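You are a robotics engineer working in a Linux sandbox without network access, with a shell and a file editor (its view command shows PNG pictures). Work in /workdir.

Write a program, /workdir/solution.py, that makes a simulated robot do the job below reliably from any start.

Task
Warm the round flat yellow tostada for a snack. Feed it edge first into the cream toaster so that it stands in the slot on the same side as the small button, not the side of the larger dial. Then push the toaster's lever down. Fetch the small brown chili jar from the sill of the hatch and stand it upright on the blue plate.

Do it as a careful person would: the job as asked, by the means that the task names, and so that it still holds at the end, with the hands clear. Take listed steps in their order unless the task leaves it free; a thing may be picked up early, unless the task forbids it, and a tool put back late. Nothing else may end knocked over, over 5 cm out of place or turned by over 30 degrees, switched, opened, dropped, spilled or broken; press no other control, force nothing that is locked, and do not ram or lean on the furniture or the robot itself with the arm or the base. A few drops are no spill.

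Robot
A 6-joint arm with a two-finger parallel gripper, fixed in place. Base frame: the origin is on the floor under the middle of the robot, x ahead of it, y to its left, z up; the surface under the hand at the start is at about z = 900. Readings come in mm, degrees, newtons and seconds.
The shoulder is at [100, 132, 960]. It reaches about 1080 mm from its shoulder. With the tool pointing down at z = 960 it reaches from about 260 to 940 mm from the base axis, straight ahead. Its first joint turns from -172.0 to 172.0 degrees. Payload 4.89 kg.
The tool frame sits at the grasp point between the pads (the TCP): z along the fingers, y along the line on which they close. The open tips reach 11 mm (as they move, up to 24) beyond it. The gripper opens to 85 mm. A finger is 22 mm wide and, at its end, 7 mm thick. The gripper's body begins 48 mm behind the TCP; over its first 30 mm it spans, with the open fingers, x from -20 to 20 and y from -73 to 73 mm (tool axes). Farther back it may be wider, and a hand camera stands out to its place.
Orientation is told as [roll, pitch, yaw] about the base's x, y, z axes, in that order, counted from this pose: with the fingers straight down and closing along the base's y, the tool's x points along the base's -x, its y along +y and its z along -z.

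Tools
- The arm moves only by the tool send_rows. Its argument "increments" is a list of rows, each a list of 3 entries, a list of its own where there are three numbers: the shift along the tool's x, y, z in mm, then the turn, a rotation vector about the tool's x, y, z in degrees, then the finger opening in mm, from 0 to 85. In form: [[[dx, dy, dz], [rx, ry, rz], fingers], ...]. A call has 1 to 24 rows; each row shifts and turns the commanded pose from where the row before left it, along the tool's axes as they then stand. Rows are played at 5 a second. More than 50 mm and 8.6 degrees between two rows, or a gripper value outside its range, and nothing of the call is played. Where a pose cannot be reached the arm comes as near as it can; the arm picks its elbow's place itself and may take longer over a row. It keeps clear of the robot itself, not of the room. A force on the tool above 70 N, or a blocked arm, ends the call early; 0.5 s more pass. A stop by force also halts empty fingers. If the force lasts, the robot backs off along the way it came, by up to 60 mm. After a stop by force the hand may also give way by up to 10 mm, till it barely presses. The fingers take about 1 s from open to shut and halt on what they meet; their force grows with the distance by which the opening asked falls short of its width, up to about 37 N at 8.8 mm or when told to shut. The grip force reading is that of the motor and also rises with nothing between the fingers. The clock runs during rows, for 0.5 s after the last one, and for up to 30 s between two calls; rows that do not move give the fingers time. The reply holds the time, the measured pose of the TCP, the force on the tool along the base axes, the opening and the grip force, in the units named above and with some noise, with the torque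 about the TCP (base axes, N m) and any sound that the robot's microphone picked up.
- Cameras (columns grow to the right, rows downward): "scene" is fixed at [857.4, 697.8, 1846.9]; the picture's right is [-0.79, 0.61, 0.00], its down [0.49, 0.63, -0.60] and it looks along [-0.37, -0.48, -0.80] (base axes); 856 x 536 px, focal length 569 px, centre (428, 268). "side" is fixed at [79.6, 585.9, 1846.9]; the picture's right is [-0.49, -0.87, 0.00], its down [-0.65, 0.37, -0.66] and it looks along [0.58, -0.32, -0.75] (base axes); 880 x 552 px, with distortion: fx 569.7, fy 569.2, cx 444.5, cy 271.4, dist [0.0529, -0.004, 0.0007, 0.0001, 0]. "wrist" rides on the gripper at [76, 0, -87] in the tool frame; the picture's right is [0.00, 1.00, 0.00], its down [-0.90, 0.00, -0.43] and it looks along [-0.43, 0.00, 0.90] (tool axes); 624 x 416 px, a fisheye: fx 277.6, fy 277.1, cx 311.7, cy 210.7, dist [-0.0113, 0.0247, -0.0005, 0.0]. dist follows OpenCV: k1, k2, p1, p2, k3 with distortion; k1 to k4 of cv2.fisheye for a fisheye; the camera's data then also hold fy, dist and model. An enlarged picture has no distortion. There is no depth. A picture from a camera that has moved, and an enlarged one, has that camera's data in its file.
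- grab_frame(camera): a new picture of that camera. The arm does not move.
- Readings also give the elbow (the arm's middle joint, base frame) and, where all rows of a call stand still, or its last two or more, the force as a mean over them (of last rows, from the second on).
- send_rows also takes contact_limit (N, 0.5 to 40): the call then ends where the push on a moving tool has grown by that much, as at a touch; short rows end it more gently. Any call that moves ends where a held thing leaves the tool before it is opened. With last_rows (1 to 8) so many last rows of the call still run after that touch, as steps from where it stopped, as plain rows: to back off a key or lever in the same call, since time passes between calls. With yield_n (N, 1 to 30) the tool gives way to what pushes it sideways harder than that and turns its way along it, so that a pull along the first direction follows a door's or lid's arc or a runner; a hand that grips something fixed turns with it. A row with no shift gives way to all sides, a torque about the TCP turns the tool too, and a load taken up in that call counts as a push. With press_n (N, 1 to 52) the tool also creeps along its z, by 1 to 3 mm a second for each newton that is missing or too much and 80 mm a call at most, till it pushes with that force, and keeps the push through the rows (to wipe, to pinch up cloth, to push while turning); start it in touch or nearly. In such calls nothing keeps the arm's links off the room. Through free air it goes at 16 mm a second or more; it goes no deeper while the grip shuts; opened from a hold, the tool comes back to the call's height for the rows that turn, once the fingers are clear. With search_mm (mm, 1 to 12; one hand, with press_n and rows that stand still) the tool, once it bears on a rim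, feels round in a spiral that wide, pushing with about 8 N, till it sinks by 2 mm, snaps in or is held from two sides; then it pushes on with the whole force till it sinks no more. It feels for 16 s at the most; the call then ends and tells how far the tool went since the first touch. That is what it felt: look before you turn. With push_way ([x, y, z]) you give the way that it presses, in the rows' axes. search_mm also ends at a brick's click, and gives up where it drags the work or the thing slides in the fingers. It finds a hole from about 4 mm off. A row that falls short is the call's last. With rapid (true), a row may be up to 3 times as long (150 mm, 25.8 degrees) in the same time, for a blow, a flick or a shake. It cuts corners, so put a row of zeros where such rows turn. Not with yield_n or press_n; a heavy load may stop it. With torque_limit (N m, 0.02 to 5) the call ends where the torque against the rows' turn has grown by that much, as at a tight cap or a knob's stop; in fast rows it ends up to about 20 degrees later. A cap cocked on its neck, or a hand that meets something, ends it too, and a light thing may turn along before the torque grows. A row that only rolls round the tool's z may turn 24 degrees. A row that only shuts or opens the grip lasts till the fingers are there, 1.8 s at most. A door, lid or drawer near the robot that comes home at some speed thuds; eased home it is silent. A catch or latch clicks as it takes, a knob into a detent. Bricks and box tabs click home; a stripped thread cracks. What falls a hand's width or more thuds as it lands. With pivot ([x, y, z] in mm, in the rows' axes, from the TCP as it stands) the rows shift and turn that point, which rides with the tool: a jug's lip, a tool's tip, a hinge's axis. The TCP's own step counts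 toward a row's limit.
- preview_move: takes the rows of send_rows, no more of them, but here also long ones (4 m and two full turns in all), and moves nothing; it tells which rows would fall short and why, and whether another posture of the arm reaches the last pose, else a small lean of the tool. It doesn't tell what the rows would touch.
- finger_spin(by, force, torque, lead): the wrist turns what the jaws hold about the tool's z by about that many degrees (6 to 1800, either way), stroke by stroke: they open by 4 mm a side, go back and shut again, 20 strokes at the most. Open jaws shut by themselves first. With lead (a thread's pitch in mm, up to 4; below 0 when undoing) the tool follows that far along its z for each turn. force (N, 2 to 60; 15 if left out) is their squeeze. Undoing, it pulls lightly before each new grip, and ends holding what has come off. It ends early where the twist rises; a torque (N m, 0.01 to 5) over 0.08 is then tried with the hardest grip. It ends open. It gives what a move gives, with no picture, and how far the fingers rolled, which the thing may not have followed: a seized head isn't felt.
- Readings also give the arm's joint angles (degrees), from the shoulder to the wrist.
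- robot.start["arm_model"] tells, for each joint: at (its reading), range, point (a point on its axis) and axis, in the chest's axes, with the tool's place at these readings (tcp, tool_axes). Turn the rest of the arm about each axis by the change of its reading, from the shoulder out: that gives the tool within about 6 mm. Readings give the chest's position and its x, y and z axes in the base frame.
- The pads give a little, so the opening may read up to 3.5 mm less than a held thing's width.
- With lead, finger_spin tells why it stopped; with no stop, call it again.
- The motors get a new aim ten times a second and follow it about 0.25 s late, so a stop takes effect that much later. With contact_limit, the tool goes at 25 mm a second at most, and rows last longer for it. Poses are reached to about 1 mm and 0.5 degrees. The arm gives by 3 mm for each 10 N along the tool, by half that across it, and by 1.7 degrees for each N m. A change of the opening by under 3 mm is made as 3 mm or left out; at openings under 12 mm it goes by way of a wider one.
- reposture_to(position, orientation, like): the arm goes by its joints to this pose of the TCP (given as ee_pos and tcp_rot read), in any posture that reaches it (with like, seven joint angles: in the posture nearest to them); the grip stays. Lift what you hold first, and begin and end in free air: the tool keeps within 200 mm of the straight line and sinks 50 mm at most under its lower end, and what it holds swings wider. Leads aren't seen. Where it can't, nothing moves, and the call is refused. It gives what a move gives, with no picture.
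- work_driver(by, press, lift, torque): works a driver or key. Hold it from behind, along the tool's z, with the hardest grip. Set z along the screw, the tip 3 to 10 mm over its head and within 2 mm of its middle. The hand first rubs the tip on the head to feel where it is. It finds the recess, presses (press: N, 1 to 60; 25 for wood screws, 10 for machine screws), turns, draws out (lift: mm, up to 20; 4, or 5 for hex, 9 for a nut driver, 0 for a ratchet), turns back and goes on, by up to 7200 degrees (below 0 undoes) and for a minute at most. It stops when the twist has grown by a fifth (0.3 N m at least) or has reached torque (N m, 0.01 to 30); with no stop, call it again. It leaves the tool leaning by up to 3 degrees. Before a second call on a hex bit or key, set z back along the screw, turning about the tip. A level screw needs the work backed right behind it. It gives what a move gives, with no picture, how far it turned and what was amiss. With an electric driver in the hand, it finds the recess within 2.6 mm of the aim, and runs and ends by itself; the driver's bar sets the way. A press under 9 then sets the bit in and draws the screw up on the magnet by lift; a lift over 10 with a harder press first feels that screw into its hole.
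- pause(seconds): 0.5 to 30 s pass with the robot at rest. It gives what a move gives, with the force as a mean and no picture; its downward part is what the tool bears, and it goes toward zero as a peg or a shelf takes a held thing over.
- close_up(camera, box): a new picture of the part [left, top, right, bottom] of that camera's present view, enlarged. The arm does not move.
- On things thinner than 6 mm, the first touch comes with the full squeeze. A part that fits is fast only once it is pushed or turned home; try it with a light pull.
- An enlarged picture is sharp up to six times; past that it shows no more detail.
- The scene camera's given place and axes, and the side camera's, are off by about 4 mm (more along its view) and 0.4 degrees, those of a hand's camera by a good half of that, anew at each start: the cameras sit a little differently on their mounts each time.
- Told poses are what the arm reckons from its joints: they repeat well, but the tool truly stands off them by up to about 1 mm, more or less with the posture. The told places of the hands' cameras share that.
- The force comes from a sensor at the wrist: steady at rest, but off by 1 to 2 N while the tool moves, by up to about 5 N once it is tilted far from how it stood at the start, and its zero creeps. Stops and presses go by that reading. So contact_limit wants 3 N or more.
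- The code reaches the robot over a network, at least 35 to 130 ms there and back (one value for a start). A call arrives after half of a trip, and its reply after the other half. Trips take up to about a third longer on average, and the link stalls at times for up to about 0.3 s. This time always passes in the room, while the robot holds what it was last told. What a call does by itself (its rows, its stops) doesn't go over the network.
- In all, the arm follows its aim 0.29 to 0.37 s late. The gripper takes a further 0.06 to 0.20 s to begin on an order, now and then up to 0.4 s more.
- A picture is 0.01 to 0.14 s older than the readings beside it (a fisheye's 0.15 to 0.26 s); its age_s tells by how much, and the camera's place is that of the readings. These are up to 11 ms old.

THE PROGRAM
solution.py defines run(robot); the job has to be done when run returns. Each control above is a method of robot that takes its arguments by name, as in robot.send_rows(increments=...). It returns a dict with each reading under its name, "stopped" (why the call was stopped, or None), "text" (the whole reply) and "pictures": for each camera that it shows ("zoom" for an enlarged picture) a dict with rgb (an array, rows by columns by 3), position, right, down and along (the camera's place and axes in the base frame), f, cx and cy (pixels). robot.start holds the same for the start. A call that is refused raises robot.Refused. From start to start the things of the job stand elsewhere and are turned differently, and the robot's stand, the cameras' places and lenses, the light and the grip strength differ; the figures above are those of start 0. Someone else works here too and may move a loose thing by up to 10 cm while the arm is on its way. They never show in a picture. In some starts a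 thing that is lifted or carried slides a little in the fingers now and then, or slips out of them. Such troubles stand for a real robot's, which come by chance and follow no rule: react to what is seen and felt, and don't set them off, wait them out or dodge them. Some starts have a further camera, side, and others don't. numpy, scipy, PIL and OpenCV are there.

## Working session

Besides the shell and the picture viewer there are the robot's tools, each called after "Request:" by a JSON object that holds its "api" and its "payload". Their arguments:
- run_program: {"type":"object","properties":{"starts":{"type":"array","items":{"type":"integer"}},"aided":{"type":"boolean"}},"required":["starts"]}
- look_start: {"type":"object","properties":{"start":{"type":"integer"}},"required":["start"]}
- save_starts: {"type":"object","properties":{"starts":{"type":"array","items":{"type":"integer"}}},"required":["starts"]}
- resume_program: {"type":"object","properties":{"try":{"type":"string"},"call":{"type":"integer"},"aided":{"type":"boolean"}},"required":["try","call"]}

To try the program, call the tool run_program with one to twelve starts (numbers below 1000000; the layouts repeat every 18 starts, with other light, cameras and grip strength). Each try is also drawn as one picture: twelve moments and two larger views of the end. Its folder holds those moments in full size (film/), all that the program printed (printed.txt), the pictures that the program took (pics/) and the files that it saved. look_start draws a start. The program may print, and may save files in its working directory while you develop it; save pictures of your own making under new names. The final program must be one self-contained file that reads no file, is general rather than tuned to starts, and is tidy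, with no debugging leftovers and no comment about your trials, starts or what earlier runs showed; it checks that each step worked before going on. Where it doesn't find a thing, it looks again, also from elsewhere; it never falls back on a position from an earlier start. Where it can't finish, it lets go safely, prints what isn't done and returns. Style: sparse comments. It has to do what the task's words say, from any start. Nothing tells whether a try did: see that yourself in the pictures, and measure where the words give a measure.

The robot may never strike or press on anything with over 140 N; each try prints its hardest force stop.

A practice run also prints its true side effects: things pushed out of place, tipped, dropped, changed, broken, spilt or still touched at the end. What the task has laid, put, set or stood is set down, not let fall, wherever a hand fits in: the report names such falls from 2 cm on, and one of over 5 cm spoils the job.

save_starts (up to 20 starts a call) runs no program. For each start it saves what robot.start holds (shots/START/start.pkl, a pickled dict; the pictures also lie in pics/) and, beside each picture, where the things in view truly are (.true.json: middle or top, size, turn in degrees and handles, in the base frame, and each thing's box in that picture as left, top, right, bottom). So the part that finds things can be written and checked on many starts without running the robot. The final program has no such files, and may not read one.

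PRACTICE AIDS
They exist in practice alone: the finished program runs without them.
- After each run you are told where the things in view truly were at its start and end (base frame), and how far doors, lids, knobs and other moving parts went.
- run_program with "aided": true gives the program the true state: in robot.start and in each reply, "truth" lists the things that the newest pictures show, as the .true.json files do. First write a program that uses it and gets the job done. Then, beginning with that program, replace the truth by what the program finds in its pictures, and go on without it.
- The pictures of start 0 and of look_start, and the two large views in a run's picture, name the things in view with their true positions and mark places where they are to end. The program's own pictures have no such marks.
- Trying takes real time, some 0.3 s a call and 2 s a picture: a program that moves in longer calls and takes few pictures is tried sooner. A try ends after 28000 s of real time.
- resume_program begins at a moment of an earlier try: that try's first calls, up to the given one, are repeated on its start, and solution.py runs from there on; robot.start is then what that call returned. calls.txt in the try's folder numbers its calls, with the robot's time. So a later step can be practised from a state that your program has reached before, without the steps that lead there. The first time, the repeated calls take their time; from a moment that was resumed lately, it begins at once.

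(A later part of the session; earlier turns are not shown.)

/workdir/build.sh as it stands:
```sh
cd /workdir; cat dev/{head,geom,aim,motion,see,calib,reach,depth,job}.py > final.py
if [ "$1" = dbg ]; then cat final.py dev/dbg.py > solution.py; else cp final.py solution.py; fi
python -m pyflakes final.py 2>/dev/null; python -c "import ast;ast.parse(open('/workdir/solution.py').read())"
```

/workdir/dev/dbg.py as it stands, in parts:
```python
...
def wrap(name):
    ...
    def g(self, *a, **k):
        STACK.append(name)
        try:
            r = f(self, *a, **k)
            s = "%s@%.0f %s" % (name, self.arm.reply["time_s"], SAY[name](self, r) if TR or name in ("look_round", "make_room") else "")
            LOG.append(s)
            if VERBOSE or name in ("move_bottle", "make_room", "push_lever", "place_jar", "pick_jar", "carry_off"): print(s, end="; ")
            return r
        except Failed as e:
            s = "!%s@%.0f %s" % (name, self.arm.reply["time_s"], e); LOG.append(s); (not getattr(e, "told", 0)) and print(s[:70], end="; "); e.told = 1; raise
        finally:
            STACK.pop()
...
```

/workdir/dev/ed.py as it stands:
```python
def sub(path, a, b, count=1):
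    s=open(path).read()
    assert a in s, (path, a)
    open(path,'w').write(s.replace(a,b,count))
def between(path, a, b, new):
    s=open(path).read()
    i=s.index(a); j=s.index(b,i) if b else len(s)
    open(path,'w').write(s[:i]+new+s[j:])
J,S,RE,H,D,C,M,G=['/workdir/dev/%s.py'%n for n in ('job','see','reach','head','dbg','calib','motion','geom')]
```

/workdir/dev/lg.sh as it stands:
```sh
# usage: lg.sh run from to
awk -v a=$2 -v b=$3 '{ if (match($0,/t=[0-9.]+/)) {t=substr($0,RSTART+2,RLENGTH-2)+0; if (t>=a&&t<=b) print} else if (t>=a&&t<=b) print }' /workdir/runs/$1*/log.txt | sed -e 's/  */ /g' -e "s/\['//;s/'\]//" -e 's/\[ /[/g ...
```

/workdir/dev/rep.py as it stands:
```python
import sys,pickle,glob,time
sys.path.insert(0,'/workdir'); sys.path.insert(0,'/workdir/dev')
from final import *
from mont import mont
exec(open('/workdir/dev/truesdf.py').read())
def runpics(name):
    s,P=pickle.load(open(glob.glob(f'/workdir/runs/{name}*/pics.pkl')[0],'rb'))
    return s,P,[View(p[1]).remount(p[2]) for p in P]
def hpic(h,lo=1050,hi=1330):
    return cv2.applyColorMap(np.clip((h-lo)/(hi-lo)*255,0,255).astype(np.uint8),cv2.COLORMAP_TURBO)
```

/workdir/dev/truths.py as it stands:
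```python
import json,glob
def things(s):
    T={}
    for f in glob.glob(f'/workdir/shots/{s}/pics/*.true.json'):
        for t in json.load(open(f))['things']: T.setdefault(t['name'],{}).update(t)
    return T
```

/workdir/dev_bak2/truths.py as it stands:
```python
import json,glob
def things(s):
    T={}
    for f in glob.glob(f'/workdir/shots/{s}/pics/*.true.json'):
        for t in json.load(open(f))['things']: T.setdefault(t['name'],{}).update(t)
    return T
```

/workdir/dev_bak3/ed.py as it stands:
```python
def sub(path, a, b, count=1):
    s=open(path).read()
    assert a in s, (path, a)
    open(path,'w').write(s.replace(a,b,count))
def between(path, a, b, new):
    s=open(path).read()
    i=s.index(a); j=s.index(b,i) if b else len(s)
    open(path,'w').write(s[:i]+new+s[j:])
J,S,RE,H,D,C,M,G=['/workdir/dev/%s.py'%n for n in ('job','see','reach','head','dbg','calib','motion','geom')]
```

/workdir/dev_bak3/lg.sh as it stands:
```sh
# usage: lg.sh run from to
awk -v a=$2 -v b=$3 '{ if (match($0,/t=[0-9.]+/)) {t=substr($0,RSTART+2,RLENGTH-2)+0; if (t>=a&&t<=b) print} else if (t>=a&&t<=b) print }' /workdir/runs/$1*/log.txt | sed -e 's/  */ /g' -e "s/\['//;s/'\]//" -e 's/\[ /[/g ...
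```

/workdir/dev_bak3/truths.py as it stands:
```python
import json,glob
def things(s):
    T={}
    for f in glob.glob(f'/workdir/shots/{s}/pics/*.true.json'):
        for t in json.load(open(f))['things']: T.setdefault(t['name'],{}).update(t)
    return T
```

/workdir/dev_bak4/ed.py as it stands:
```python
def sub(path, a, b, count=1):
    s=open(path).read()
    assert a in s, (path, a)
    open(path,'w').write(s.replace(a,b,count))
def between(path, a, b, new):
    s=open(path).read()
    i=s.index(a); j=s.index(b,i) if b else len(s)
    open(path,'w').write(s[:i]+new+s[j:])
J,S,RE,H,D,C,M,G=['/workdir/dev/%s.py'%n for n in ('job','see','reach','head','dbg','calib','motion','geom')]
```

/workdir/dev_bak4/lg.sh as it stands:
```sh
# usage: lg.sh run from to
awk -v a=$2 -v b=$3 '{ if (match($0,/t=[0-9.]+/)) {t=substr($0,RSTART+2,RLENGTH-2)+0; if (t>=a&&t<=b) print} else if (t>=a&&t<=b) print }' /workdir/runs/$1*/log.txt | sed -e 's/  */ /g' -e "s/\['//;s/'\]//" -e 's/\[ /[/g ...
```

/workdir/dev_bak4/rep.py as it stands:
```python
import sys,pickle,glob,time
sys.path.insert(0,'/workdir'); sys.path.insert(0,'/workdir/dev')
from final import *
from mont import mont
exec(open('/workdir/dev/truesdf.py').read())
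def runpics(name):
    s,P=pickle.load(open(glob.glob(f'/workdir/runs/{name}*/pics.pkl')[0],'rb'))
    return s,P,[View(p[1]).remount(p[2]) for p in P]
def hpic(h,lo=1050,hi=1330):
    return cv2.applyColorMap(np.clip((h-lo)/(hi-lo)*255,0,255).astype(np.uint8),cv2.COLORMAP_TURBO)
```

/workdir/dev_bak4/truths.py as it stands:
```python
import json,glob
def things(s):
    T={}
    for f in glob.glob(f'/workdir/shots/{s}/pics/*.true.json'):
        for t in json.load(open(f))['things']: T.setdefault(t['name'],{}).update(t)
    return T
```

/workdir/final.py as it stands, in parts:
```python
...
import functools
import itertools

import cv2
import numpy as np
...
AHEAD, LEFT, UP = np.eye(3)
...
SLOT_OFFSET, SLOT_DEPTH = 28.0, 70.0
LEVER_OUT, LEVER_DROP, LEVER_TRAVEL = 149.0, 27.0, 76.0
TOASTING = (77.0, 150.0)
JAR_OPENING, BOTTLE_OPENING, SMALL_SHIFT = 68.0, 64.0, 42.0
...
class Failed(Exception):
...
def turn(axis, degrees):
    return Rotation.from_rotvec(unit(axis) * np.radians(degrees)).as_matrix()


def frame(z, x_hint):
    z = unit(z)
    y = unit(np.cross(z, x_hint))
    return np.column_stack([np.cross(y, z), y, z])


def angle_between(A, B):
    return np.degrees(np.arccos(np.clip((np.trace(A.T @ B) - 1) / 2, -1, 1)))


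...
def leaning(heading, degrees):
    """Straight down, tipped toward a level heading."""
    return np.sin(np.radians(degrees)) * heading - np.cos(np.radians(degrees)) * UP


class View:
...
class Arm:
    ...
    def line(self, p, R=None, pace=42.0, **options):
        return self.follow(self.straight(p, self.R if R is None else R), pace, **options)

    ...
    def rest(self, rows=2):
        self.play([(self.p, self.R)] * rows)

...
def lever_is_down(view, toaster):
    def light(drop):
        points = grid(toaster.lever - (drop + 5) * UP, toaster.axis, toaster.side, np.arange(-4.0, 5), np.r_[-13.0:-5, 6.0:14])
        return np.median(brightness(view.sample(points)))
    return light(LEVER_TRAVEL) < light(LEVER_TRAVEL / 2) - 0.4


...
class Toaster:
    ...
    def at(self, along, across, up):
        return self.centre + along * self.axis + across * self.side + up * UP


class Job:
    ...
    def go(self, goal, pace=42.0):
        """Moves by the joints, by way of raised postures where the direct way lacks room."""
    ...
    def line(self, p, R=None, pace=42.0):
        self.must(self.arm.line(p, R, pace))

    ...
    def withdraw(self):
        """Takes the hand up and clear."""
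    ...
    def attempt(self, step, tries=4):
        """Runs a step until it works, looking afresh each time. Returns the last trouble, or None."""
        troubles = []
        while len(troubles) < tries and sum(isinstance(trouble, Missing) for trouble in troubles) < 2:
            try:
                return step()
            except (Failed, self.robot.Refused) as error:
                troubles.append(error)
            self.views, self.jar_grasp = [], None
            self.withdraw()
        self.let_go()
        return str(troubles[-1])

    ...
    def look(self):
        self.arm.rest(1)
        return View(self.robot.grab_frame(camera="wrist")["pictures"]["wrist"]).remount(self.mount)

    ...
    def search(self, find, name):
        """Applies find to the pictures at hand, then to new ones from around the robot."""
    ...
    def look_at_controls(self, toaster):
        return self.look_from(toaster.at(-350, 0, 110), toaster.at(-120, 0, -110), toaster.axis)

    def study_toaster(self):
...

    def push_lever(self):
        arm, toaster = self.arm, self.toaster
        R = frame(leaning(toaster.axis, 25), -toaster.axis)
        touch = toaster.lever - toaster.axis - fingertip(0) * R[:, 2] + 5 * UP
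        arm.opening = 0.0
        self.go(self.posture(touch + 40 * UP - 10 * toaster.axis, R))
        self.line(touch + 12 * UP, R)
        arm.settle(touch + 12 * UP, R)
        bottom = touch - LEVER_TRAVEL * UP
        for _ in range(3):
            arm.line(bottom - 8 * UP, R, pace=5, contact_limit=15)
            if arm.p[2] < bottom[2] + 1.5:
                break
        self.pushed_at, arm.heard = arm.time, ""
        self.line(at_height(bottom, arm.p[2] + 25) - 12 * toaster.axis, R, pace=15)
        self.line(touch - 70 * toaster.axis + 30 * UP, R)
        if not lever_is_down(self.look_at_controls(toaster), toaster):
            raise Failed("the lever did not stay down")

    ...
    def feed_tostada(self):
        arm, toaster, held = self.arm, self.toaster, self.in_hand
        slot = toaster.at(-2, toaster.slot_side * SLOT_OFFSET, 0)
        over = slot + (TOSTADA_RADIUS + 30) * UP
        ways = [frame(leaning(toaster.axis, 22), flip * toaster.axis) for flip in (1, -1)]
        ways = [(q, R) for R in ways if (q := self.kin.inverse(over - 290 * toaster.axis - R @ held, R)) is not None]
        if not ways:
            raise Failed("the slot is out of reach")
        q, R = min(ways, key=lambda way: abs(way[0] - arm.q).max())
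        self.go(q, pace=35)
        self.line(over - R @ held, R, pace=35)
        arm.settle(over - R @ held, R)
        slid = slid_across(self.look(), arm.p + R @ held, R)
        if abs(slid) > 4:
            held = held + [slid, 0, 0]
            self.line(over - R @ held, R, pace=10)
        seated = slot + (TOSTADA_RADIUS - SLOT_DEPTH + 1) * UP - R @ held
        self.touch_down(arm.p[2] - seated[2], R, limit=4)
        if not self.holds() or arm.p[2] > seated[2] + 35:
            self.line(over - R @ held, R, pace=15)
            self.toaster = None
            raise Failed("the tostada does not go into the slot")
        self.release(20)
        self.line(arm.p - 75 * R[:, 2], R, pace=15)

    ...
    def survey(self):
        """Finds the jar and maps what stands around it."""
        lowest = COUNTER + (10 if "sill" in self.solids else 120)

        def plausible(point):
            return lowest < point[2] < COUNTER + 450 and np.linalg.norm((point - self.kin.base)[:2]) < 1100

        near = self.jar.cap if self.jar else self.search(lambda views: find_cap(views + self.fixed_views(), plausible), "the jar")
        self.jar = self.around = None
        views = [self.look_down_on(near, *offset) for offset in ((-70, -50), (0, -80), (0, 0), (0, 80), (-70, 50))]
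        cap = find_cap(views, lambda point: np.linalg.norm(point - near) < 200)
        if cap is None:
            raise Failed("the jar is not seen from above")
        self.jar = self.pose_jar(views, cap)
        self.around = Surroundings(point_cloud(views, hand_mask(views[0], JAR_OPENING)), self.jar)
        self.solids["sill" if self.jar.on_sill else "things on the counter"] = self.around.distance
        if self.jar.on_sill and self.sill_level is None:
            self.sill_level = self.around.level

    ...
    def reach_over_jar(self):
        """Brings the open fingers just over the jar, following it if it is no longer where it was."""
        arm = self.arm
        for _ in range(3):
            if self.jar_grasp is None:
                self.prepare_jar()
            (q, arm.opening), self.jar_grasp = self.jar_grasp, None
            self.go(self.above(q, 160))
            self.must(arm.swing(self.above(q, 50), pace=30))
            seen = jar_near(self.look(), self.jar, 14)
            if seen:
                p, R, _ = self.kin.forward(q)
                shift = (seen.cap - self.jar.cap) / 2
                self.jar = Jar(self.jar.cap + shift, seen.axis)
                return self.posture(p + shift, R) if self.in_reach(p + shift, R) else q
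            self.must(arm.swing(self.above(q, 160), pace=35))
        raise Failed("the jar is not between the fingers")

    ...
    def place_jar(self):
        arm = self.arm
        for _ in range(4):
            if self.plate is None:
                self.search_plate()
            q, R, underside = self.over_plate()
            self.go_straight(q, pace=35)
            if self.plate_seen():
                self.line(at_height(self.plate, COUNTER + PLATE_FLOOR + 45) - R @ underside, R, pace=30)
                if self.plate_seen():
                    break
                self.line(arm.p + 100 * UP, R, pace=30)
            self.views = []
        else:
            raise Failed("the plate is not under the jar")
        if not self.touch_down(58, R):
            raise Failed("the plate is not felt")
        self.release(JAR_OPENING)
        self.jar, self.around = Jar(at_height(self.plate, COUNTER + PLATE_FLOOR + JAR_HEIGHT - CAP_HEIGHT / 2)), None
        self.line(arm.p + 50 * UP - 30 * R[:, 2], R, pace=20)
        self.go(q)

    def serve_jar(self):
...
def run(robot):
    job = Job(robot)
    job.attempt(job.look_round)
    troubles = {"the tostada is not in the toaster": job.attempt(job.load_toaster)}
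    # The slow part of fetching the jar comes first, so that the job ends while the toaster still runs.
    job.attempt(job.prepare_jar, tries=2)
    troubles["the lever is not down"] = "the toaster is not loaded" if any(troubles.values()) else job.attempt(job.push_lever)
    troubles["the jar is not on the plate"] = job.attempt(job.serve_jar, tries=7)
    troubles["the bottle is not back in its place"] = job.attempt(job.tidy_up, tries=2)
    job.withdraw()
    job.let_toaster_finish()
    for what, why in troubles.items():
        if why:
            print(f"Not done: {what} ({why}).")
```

```bash
cd /workdir && cat > /tmp/t10.py <<'E'
import glob,re,sys
import numpy as np
sys.path.insert(0,'/workdir/dev')
from truths import things
U=np.array([1,1,0])/2**.5; V=np.array([-1,1,0])/2**.5
for f in sorted(glob.glob('/workdir/runs/01[4-9]*/log.txt')+glob.glob('/workdir/runs/020*/log.txt')):
    n=f.split('/')[3]; h=np.array(things(int(n.split('start')[1])%18)['toaster lever']['handles'][0],float); h[2]=0
    rows=[]
    for l in open(f):
        m=re.search(r"\[(.*?)\] t=([\d.]+) p=\[(.*?)\].*gap=([\d.]+).*\| \[(.*?)\]/(\S+)",l)
        if m and 'nan' not in m[5]: rows.append((m[1],float(m[2]),np.array(m[3].split(),float),float(m[4]),np.array(m[5].split(),float),m[6]))
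    feed=[r for r in rows if 'feed' in r[0]]; push=[r for r in rows if 'push' in r[0]]
    if not feed or not push: continue
    held=[r for r in feed if r[3]<10][-1]
    s=lambda r:'(%3.0f %3.0f %4.0f)/%s'%((r[4]-h)@U-148.5,(r[4]-h)@V-28,r[4][2],r[5])
    print(n,'tcp v %.1f'%((held[2]-h)@V-28),s(held),s(feed[-1]),s(push[0]),s(push[-1]),s(rows[-1]))
E
python3 /tmp/t10.py
```

```text
014_start36 tcp v -0.4 ( -5  -0 1072)/90 (  1   9 1075)/107 (  1   6 1071)/112 ( -1  -0  998)/105 (  1   6 1071)/112
014_start37 tcp v -1.5 ( -0  -1 1077)/90 (  3 -11 1076)/79 (  3 -11 1076)/79 (  3   5 1001)/99 (  3   5 1001)/99
014_start38 tcp v -0.1 ( -4  -0 1062)/90 (  6  11 1077)/102 (  6  11 1077)/102 ( -1   9 1002)/95 ( -1   9 1002)/95
014_start39 tcp v 0.4 (  1  -0 1074)/90 ( -1  12 1076)/102 ( -1  12 1076)/102 ( -1   0  997)/75 ( -1  13 1077)/96
014_start40 tcp v -0.4 (  2  -0 1078)/90 (  8  10 1076)/105 (  8   7 1072)/112 (  9   1 1000)/103 (  9   1 1000)/103
014_start41 tcp v -0.2 (  2  -0 1079)/90 (  8   6 1069)/112 (  8   6 1069)/112 (  8 -10  991)/96 (  8 -10  991)/96
014_start42 tcp v -0.1 ( -1  -0 1080)/90 ( -5  11 1076)/101 ( -5  11 1076)/101 ( -5   9 1002)/94 ( -5   9 1002)/94
014_start43 tcp v -0.8 ( -1  -1 1079)/90 ( -8  11 1076)/102 ( -8  11 1076)/102 ( -8   7 1001)/96 ( -7  -7 1073)/68
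014_start44 tcp v -0.2 (  1   0 1078)/90 ( -4  11 1076)/101 ( -4  11 1076)/101 ( -4   8 1001)/96 ( -4   8 1001)/96
016_start45 tcp v -1.8 (  1  -2 1078)/90 ( -4  10 1075)/105 ( -4   6 1072)/112 ( -4   0  999)/105 ( -4   0  999)/105
016_start46 tcp v -1.8 ( -1  -2 1077)/90 ( -1  10 1076)/104 ( -1   6 1073)/111 ( -1   2 1001)/102 ( -1   2 1001)/102
016_start47 tcp v -2.2 ( -1  -2 1076)/90 (  7 -11 1076)/77 (  7  -7 1072)/68 (  7   0  998)/75 (  7   0  998)/75
016_start48 tcp v -1.8 ( -0  -1 1078)/90 ( -8  11 1076)/102 ( -8  11 1076)/102 ( -7   9 1002)/95 ( -7   9 1002)/95
016_start49 tcp v -1.4 ( -0  -1 1076)/90 ( -6  10 1076)/103 ( -6  10 1076)/103 ( -6   7 1001)/96 ( -6   7 1001)/96
016_start50 tcp v -1.4 (  4  -1 1061)/90 (-15 -12 1076)/80 (-15 -12 1076)/80 (-15  -9 1002)/86 (-11  -7 1073)/68
016_start51 tcp v -1.3 ( -1  -1 1077)/90 (  1  10 1076)/105 (  1   6 1073)/112 ( -0   2 1001)/102 ( -0   2 1001)/102
016_start52 tcp v -1.3 ( -1  -1 1077)/90 ( -0   9 1075)/106 ( -0   6 1072)/112 ( -0   0  999)/105 ( -0   0  999)/105
016_start53 tcp v -3.8 ( -1  -4 1076)/90 (  3   9 1075)/106 (  3   6 1073)/111 (  3   3 1001)/101 (  3   3 1001)/101
019_start54 tcp v -2.4 ( -0  -3 1077)/90 ( -7  10 1076)/103 ( -7  10 1076)/103 ( -7  -4 1001)/79 ( -7  -4 1001)/79
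019_start55 tcp v -1.1 (  4  -0 1069)/90 (  2  11 1076)/102 (  2  11 1076)/102 (  3  10 1002)/94 (  3  10 1002)/94
019_start56 tcp v -2.2 ( -1  -3 1076)/90 ( -8  11 1076)/103 ( -8  11 1076)/103 ( -8   8 1001)/96 ( -8   8 1001)/96
019_start57 tcp v -1.7 ( -6  -1 1071)/90 (-11  11 1076)/102 (-11  11 1076)/102 (-11   8 1002)/95 (-11   8 1002)/95
019_start58 tcp v -1.6 (  1  -2 1076)/90 (  7   9 1075)/108 (  8   7 1073)/112 (  8  -0 1000)/104 (  8  -0 1000)/104
019_start59 tcp v -0.8 ( -4  -0 1077)/90 (  4   9 1076)/104 (  4   7 1073)/112 (  3   2 1001)/102 (  3   2 1001)/102
019_start60 tcp v -1.9 ( -1  -2 1077)/90 ( -6  10 1075)/105 ( -5   7 1072)/112 ( -6   0  999)/105 ( -6   0  999)/105
019_start61 tcp v -1.9 ( -1  -2 1077)/90 ( -7  10 1076)/103 ( -7  10 1076)/103 ( -7   7 1001)/96 ( -7   7 1001)/96
019_start62 tcp v -2.0 ( -2  -2 1075)/90 ( -9  11 1076)/103 ( -9  11 1076)/103 ( -9   8 1001)/96 ( -9   8 1001)/96
020_start39 tcp v -0.5 ( -1  -0 1072)/90 ( -4 -11 1076)/77 ( -4  -7 1071)/68 ( -5   4  998)/80 ( -4  -7 1071)/68
020_start47 tcp v -1.6 ( -0  -1 1075)/90 (  7 -10 1075)/74 (  7  -7 1071)/68 (  7   0  998)/75 (  7   0  998)/75
020_start50 tcp v -1.7 (  4  -2 1072)/90 (  8   7 1072)/112 (  8   7 1072)/112 (  8   0  999)/105 (  8   0  999)/105
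020_start55 tcp v -1.6 ( -3  -1 1077)/90 (  2   9 1075)/106 (  2   7 1073)/112 (  2  -0  999)/104 (  2  -0  999)/104
```

```bash
cd /workdir && cat > /tmp/e6.py <<'E'
exec(open('/workdir/dev/ed.py').read())
sub(J,'''        slot = toaster.at(-2, toaster.slot_side * SLOT_OFFSET, 0)
''','''        # Set down leaning a little toward one wall, it stays steep instead of toppling across the wide slot.
        slot, lean = toaster.at(-2, toaster.slot_side * SLOT_OFFSET + 8.5, 0), turn(toaster.axis, -6)
''')
sub(J,"ways = [frame(leaning(toaster.axis, 22), flip * toaster.axis) for flip in (1, -1)]","ways = [lean @ frame(leaning(toaster.axis, 22), flip * toaster.axis) for flip in (1, -1)]")
E
python3 /tmp/e6.py; bash build.sh dbg; cp /tmp/t10.py dev/lean.py; sed -i "s#sorted(glob.glob.*#sorted(glob.glob('/workdir/runs/'+sys.argv[1]+'*/log.txt')):#" dev/lean.py
```

```text
(no output)
```

Request:
{"api": "run_program", "payload": {"starts": [41,45,53,40,47], "aided": true}}

```text
start 41: the program ran to its end; ended at 266 s after 139 calls; force stops 0; side effects: none; picture: runs/031_start41/film.png
truly, at the start (base frame, mm): dry tostada middle [678.0, -193.0, 902.0], turned -172.0 degrees; toaster lever middle [849.0, 29.0, 1026.0], slid to -0.0 (shut 0.0, open 76.0); chili jar middle [676.0, 730.0, 1107.0], turned -131.0 degrees; lunch plate middle [605.0, 205.0, 912.0], turned -8.0 degrees
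truly, at the end (base frame, mm): dry tostada middle [836.0, 64.0, 1069.0], turned -138.0 degrees; toaster lever middle [849.0, 29.0, 1026.0], slid to -0.0 (shut 0.0, open 76.0); chili jar middle [609.0, 204.0, 942.0], turned -125.0 degrees; lunch plate middle [605.0, 205.0, 912.0], turned -8.0 degrees
truly, parts that move: toaster lever slides from 0 (shut) to 76 (open) mm: -0 at the start, -0 to 75.6 on the way, -0 at the end; toaster browning dial turns from 0 (shut) to 250 (open) degrees: 100 at the start, 100 to 100 on the way, 100 at the end; toaster cancel button slides from 0 (shut) to 2 (open) mm: -0 at the start, -0 to -0 on the way, -0 at the end; top school drawer slides from 0 (shut) to 400 (open) mm: 0 at the start, 0 to 0 on the way, 0 at the end; top baking drawer slides from 0 (shut) to 400 (open) mm: 0 at the start, 0 to 0 on the way, 0 at the end
make_room@132 room 12; push_lever@162 ; move_bottle@204 [-19.  33.   0.]; make_room@204 room 15; sd 0/-1 pick_jar@221 44.8 h28 l40; carry_off@225 (378.3 413.7 205.0); place_jar@244 (2.1 -3.5 30.0); POP@262;

start 45: the program ran to its end; ended at 244 s after 134 calls; force stops 0; side effects: none; picture: runs/031_start45/film.png
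truly, at the start (base frame, mm): dry tostada middle [660.0, -115.0, 902.0], turned -69.0 degrees; toaster lever middle [849.0, 29.0, 1026.0], slid to -0.0 (shut 0.0, open 76.0); chili jar middle [641.0, 747.0, 1107.0], turned 30.0 degrees; lunch plate middle [630.0, 156.0, 912.0], turned 139.0 degrees
truly, at the end (base frame, mm): dry tostada middle [841.0, 73.0, 1002.0], turned 55.0 degrees; toaster lever middle [849.0, 29.0, 951.0], slid to 75.4 (shut 0.0, open 76.0); chili jar middle [631.0, 156.0, 942.0], turned 9.0 degrees; lunch plate middle [630.0, 156.0, 912.0], turned 139.0 degrees
truly, parts that move: toaster lever slides from 0 (shut) to 76 (open) mm: -0 at the start, -0 to 76 on the way, 75.4 at the end; toaster browning dial turns from 0 (shut) to 250 (open) degrees: 100 at the start, 100 to 100 on the way, 100 at the end; toaster cancel button slides from 0 (shut) to 2 (open) mm: -0 at the start, -0 to -0 on the way, -0 at the end; top school drawer slides from 0 (shut) to 400 (open) mm: 0 at the start, 0 to 0 on the way, 0 at the end; top baking drawer slides from 0 (shut) to 400 (open) mm: 0 at the start, 0 to 0 on the way, 0 at the end
move_bottle@170 [-19. -33.   0.]; make_room@170 room 14; push_lever@191 ; sd 0/-1 pick_jar@212 45.2 h30 l50; carry_off@217 (375.5 399.5 205.0); place_jar@237 (0.7 -0.7 30.0);

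start 53: the program ran to its end; ended at 188 s after 110 calls; force stops 0; side effects: none; picture: runs/031_start53/film.png
truly, at the start (base frame, mm): dry tostada middle [660.0, -187.0, 902.0], turned -7.0 degrees; left toaster slot top [851.0, 71.0, 1020.0], turned 45.0 degrees; toaster lever middle [849.0, 29.0, 1026.0], slid to -0.0 (shut 0.0, open 76.0); chili jar middle [626.0, 670.0, 1107.0], turned 47.0 degrees; lunch plate middle [621.0, 187.0, 912.0], turned -95.0 degrees
truly, at the end (base frame, mm): dry tostada middle [844.0, 78.0, 1002.0], turned 44.0 degrees; toaster lever middle [849.0, 29.0, 951.0], slid to 75.4 (shut 0.0, open 76.0); chili jar middle [623.0, 183.0, 942.0], turned 26.0 degrees; lunch plate middle [621.0, 187.0, 912.0], turned -95.0 degrees; plastic cup middle [873.0, 357.0, 1140.0], turned 135.0 degrees; toaster cancel button middle [753.0, -25.0, 938.0], slid to -0.0 (shut 0.0, open 2.0)
truly, parts that move: toaster lever slides from 0 (shut) to 76 (open) mm: -0 at the start, -0 to 76 on the way, 75.4 at the end; toaster cancel button slides from 0 (shut) to 2 (open) mm: -0 at the start, -0 to -0 on the way, -0 at the end; toaster browning dial turns from 0 (shut) to 250 (open) degrees: 100 at the start, 100 to 100 on the way, 100 at the end; top school drawer slides from 0 (shut) to 400 (open) mm: 0 at the start, 0 to 0 on the way, 0 at the end; top baking drawer slides from 0 (shut) to 400 (open) mm: 0 at the start, 0 to 0 on the way, 0 at the end
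make_room@116 room 23; push_lever@145 ; sd 2/1 pick_jar@162 44.8 h22 l25; carry_off@166 (381.8 400.2 207.0); place_jar@183 (-1.4 -4.2 30.0);

start 40: the program ran to its end; ended at 197 s after 113 calls; force stops 0; side effects: none; picture: runs/031_start40/film.png
truly, at the start (base frame, mm): dry tostada middle [581.0, -214.0, 902.0], turned -153.0 degrees; toaster lever middle [849.0, -42.0, 1026.0], slid to -0.0 (shut 0.0, open 76.0); chili jar middle [648.0, 631.0, 1107.0], turned 105.0 degrees; lunch plate middle [556.0, 114.0, 912.0], turned -61.0 degrees
truly, at the end (base frame, mm): dry tostada middle [855.0, 0.0, 1001.0], turned -123.0 degrees; toaster lever middle [849.0, -42.0, 951.0], slid to 75.4 (shut 0.0, open 76.0); chili jar middle [558.0, 110.0, 942.0], turned 116.0 degrees; lunch plate middle [556.0, 114.0, 912.0], turned -61.0 degrees
truly, parts that move: toaster lever slides from 0 (shut) to 76 (open) mm: -0 at the start, -0 to 76 on the way, 75.4 at the end; toaster browning dial turns from 0 (shut) to 250 (open) degrees: 100 at the start, 100 to 100 on the way, 100 at the end; toaster cancel button slides from 0 (shut) to 2 (open) mm: -0 at the start, -0 to -0 on the way, -0 at the end; top school drawer slides from 0 (shut) to 400 (open) mm: 0 at the start, 0 to 0 on the way, 0 at the end; top baking drawer slides from 0 (shut) to 400 (open) mm: 0 at the start, 0 to 0 on the way, 0 at the end
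make_room@125 room 15; push_lever@153 ; sd 12/2 pick_jar@171 44.9 h22 l15; carry_off@175 (372.6 447.6 208.0); place_jar@193 (-1.4 -4.2 30.0);

start 47: the program ran to its end; ended at 221 s after 120 calls; force stops 0; side effects: none; picture: runs/031_start47/film.png
truly, at the start (base frame, mm): dry tostada middle [644.0, -122.0, 902.0], turned -153.0 degrees; toaster lever middle [885.0, 64.0, 1026.0], slid to -0.0 (shut 0.0, open 76.0); chili jar middle [696.0, 742.0, 1107.0], turned -146.0 degrees; lunch plate middle [657.0, 193.0, 912.0], turned 149.0 degrees
truly, at the end (base frame, mm): dry tostada middle [881.0, 113.0, 1002.0], turned -140.0 degrees; toaster lever middle [885.0, 64.0, 951.0], slid to 75.4 (shut 0.0, open 76.0); chili jar middle [656.0, 190.0, 942.0], turned -136.0 degrees; lunch plate middle [657.0, 193.0, 912.0], turned 149.0 degrees
truly, parts that move: toaster lever slides from 0 (shut) to 76 (open) mm: -0 at the start, -0 to 76 on the way, 75.4 at the end; toaster browning dial turns from 0 (shut) to 250 (open) degrees: 100 at the start, 100 to 100 on the way, 100 at the end; toaster cancel button slides from 0 (shut) to 2 (open) mm: -0 at the start, -0 to -0 on the way, -0 at the end; top school drawer slides from 0 (shut) to 400 (open) mm: 0 at the start, 0 to 0 on the way, 0 at the end; top baking drawer slides from 0 (shut) to 400 (open) mm: 0 at the start, 0 to 0 on the way, 0 at the end
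move_bottle@154 [-37. -10.   0.]; make_room@154 room 22; push_lever@171 ; sd 6/3 pick_jar@191 44.4 h26 l35; carry_off@195 (384.0 384.0 208.0); place_jar@214 (-2.8 -1.4 30.0);
```

```bash
cd /workdir && python3 dev/lean.py 031
```

```text
031_start40 tcp v 12.2 ( -3   7 1077)/96 (  4  12 1076)/100 (  4  12 1076)/100 (  4  -3 1001)/78 (  4  -3 1001)/78
031_start41 tcp v 10.8 ( -1   6 1077)/96 (-11  12 1076)/101 (-11  12 1076)/101 (-11   9 1002)/96 (-14   6 1069)/112
031_start45 tcp v 11.4 (  1   7 1077)/96 ( -5  11 1076)/101 ( -5  11 1076)/101 ( -4   9 1002)/95 ( -4   9 1002)/95
031_start47 tcp v 11.7 ( -4   7 1075)/96 (  3  12 1076)/101 (  3  12 1076)/101 (  3   9 1002)/96 (  3   9 1002)/96
031_start53 tcp v 9.9 ( -2   5 1075)/96 (  1  10 1076)/101 (  1  10 1076)/101 (  1  10 1002)/94 (  1  10 1002)/94
```

```bash
cd /workdir && sed -i 's/SLOT_OFFSET + 8.5, 0)/SLOT_OFFSET + 10, 0)/' dev/job.py; bash dev/lg.sh 031_start41 154 250 | sed -e 's/F=.*gap/gap/' -e 's/\/[0-9]* .*//' | awk '{ if (match($0,/t=[0-9.]+/)) {t=substr($0,RSTART+2,RLENGTH-2)+0; printf "%.1f %s\n", t-p, $0; p=t} }' | cut -c1-75
```

```text
155.9  push_lever t=155.9 p=[758.6 -63.4 1013.2] gap=0.0
1.6  push_lever t=157.5 p=[750.4 -73.1 1037.6] gap=0.0
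1.8  push_lever t=159.3 p=[709 -114.1 1119.3] gap=0.0
1.4  push_lever t=160.7 p=[696.7 -127.4 1145 ] gap=0.0
1.0  push_lever t=161.7 p=[696.9 -127.5 1144.9] gap=0.0
2.0  pick_jar t=163.7 p=[669.4 -111.5 1228.9] gap=68.0
3.5  pick_jar t=167.2 p=[806.2 299.5 1273.6] gap=68.0
3.5  pick_jar t=170.7 p=[644.5 709.1 1269.7] gap=68.0
2.0  pick_jar t=172.7 p=[669.3 726.8 1166.2] gap=68.0
1.0  pick_jar t=173.7 p=[669.2 726.8 1166.4] gap=68.0
2.2  pick_jar t=175.9 p=[646.7 709.9 1269.3] gap=68.0
4.6  pick_jar t=180.5 p=[514.3 565.2 1400.2] gap=68.0
1.0  pick_jar t=181.5 p=[514.2 565.2 1400.4] gap=68.0
6.6  move_bottle t=188.1 p=[558.2 620.9 1317.4] gap=64.1
1.8  move_bottle t=189.9 p=[581.1 637.5 1250.8] gap=64.1
2.8  move_bottle t=192.7 p=[590.8 644.7 1214 ] gap=64.1
1.8  move_bottle t=194.5 p=[590.9 644.7 1214 ] gap=27.2
1.4  move_bottle t=195.9 p=[591.5 644.6 1217.7] gap=27.2
2.0  move_bottle t=197.9 p=[572.4 677 1219.1] gap=27.2
1.8  move_bottle t=199.7 p=[571.7 676.9 1214 ] gap=27.2
1.6  move_bottle t=201.3 p=[571.6 677 1213.9] gap=64.4
2.2  move_bottle t=203.5 p=[541.3 652.8 1318.2] gap=64.4
5.4  pick_jar t=208.9 p=[640.7 651.4 1263.9] gap=68.3
2.1  pick_jar t=211.0 p=[667.9 667.4 1163.3] gap=68.3
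0.9  pick_jar t=211.9 p=[667.8 667.4 1163.5] gap=68.3
3.4  pick_jar t=215.3 p=[675.9 671.3 1115.4] gap=68.3
2.3  pick_jar t=217.6 p=[675.9 671.4 1115.4] gap=44.8
2.6  pick_jar t=220.2 p=[664.6 664.8 1177.3] gap=44.8
1.0  pick_jar t=221.2 p=[664.6 664.9 1177.3] gap=44.8
1.6  carry_off t=222.8 p=[658 662 1202.1] gap=44.8
2.6  carry_off t=225.4 p=[739.6 506.7 1201.5] gap=44.8
3.7  place_jar t=229.1 p=[656.1 108 1143.1] gap=44.8
1.0  place_jar t=230.1 p=[656.3 108.4 1143.1] gap=44.8
2.7  place_jar t=232.8 p=[607.6 206.4 995.6] gap=44.8
1.0  place_jar t=233.8 p=[607.6 206.3 995.7] gap=44.8
4.6  place_jar t=238.4 p=[608.1 206 950.4] gap=44.8
1.4  place_jar t=239.8 p=[608.1 206 950.4] gap=68.0
2.1  place_jar t=241.9 p=[617.2 189.3 1023.6] gap=68.0
2.0  place_jar t=243.9 p=[654.6 109 1142.2] gap=68.0
1.0  [] t=244.9 p=[654.5 109.2 1141.9] gap=68.0
1.6  [] t=246.5 p=[654.5 109.2 1142 ] gap=68.0
2.2  [] t=248.7 p=[599.2 121.3 1263 ] gap=68.0
```

```bash
cd /workdir && cat > /tmp/e7.py <<'E'
exec(open('/workdir/dev/ed.py').read())
sub(J,"        self.arm.rest(1)\n        return View(","        time.sleep(0.3)\n        return View(")
sub(D,"    self.arm.rest(1)\n    r = self","    time.sleep(0.3)\n    r = self")
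sub(H,"import itertools\n","import itertools\nimport time\n")
sub(H,"(77.0, 150.0)","(80.0, 150.0)")
sub(J,'''        self.line(touch - 70 * toaster.axis + 30 * UP, R)
        if not lever_is_down(self.look_at_controls(toaster), toaster):''','''        self.line(touch - 88 * toaster.axis + 56 * UP, R)
        if not lever_is_down(self.look(), toaster):''')
sub(J,'''        self.line(arm.p + 50 * UP - 30 * R[:, 2], R, pace=20)
        self.go(q)
''','''        self.line(arm.p + 60 * UP - 170 * R[:, 2], R, pace=28)
''')
sub(J,"    job.withdraw()\n    job.let_toaster","    job.let_toaster")
sub(J,'''        raise Failed("the jar is not between the fingers")''','''        self.around = None
        raise Failed("the jar is not between the fingers")''')
E
python3 /tmp/e7.py; bash build.sh dbg; python3 - <<'E'
exec(open('/workdir/dev/rep.py').read())
s,P,W=runpics('031_start41')
p=[p for p in P if p[0][-1:]==['push_lever']][0]
print(angle_between(p[4],frame(leaning(U,25),-U)), p[4].round(2))
E
```

```text
4.031564014970461 [[-0.65 -0.71  0.26]
 [-0.67  0.7   0.25]
 [-0.36 -0.01 -0.93]]
```

```bash
cd /workdir && cat > /tmp/e8.py <<'E'
exec(open('/workdir/dev/ed.py').read())
sub(J,"            except (Failed, self.robot.Refused) as error:","            except Exception as error:")
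sub(J,'''    def push_lever(self):
        arm, toaster = self.arm, self.toaster
''','''    def push_lever(self):
        if self.toaster is None:
            self.study_toaster()
        arm, toaster = self.arm, self.toaster
''')
sub(J,'''            raise Failed("the lever did not stay down")''','''            self.toaster = None
            raise Failed("the lever did not stay down")''')
sub(D,"        except Failed as e:","        except Exception as e:")
sub(D,'''s = "!%s@%.0f %s" % (name, self.arm.reply["time_s"], e);''','''s = "!%s@%.0f %s" % (name, self.arm.reply["time_s"], str(e).replace("stopped in row", "row")[:42] if isinstance(e, Failed) else "EXC " + repr(e));''')
E
python3 /tmp/e8.py; bash build.sh dbg
```

```text
(no output)
```

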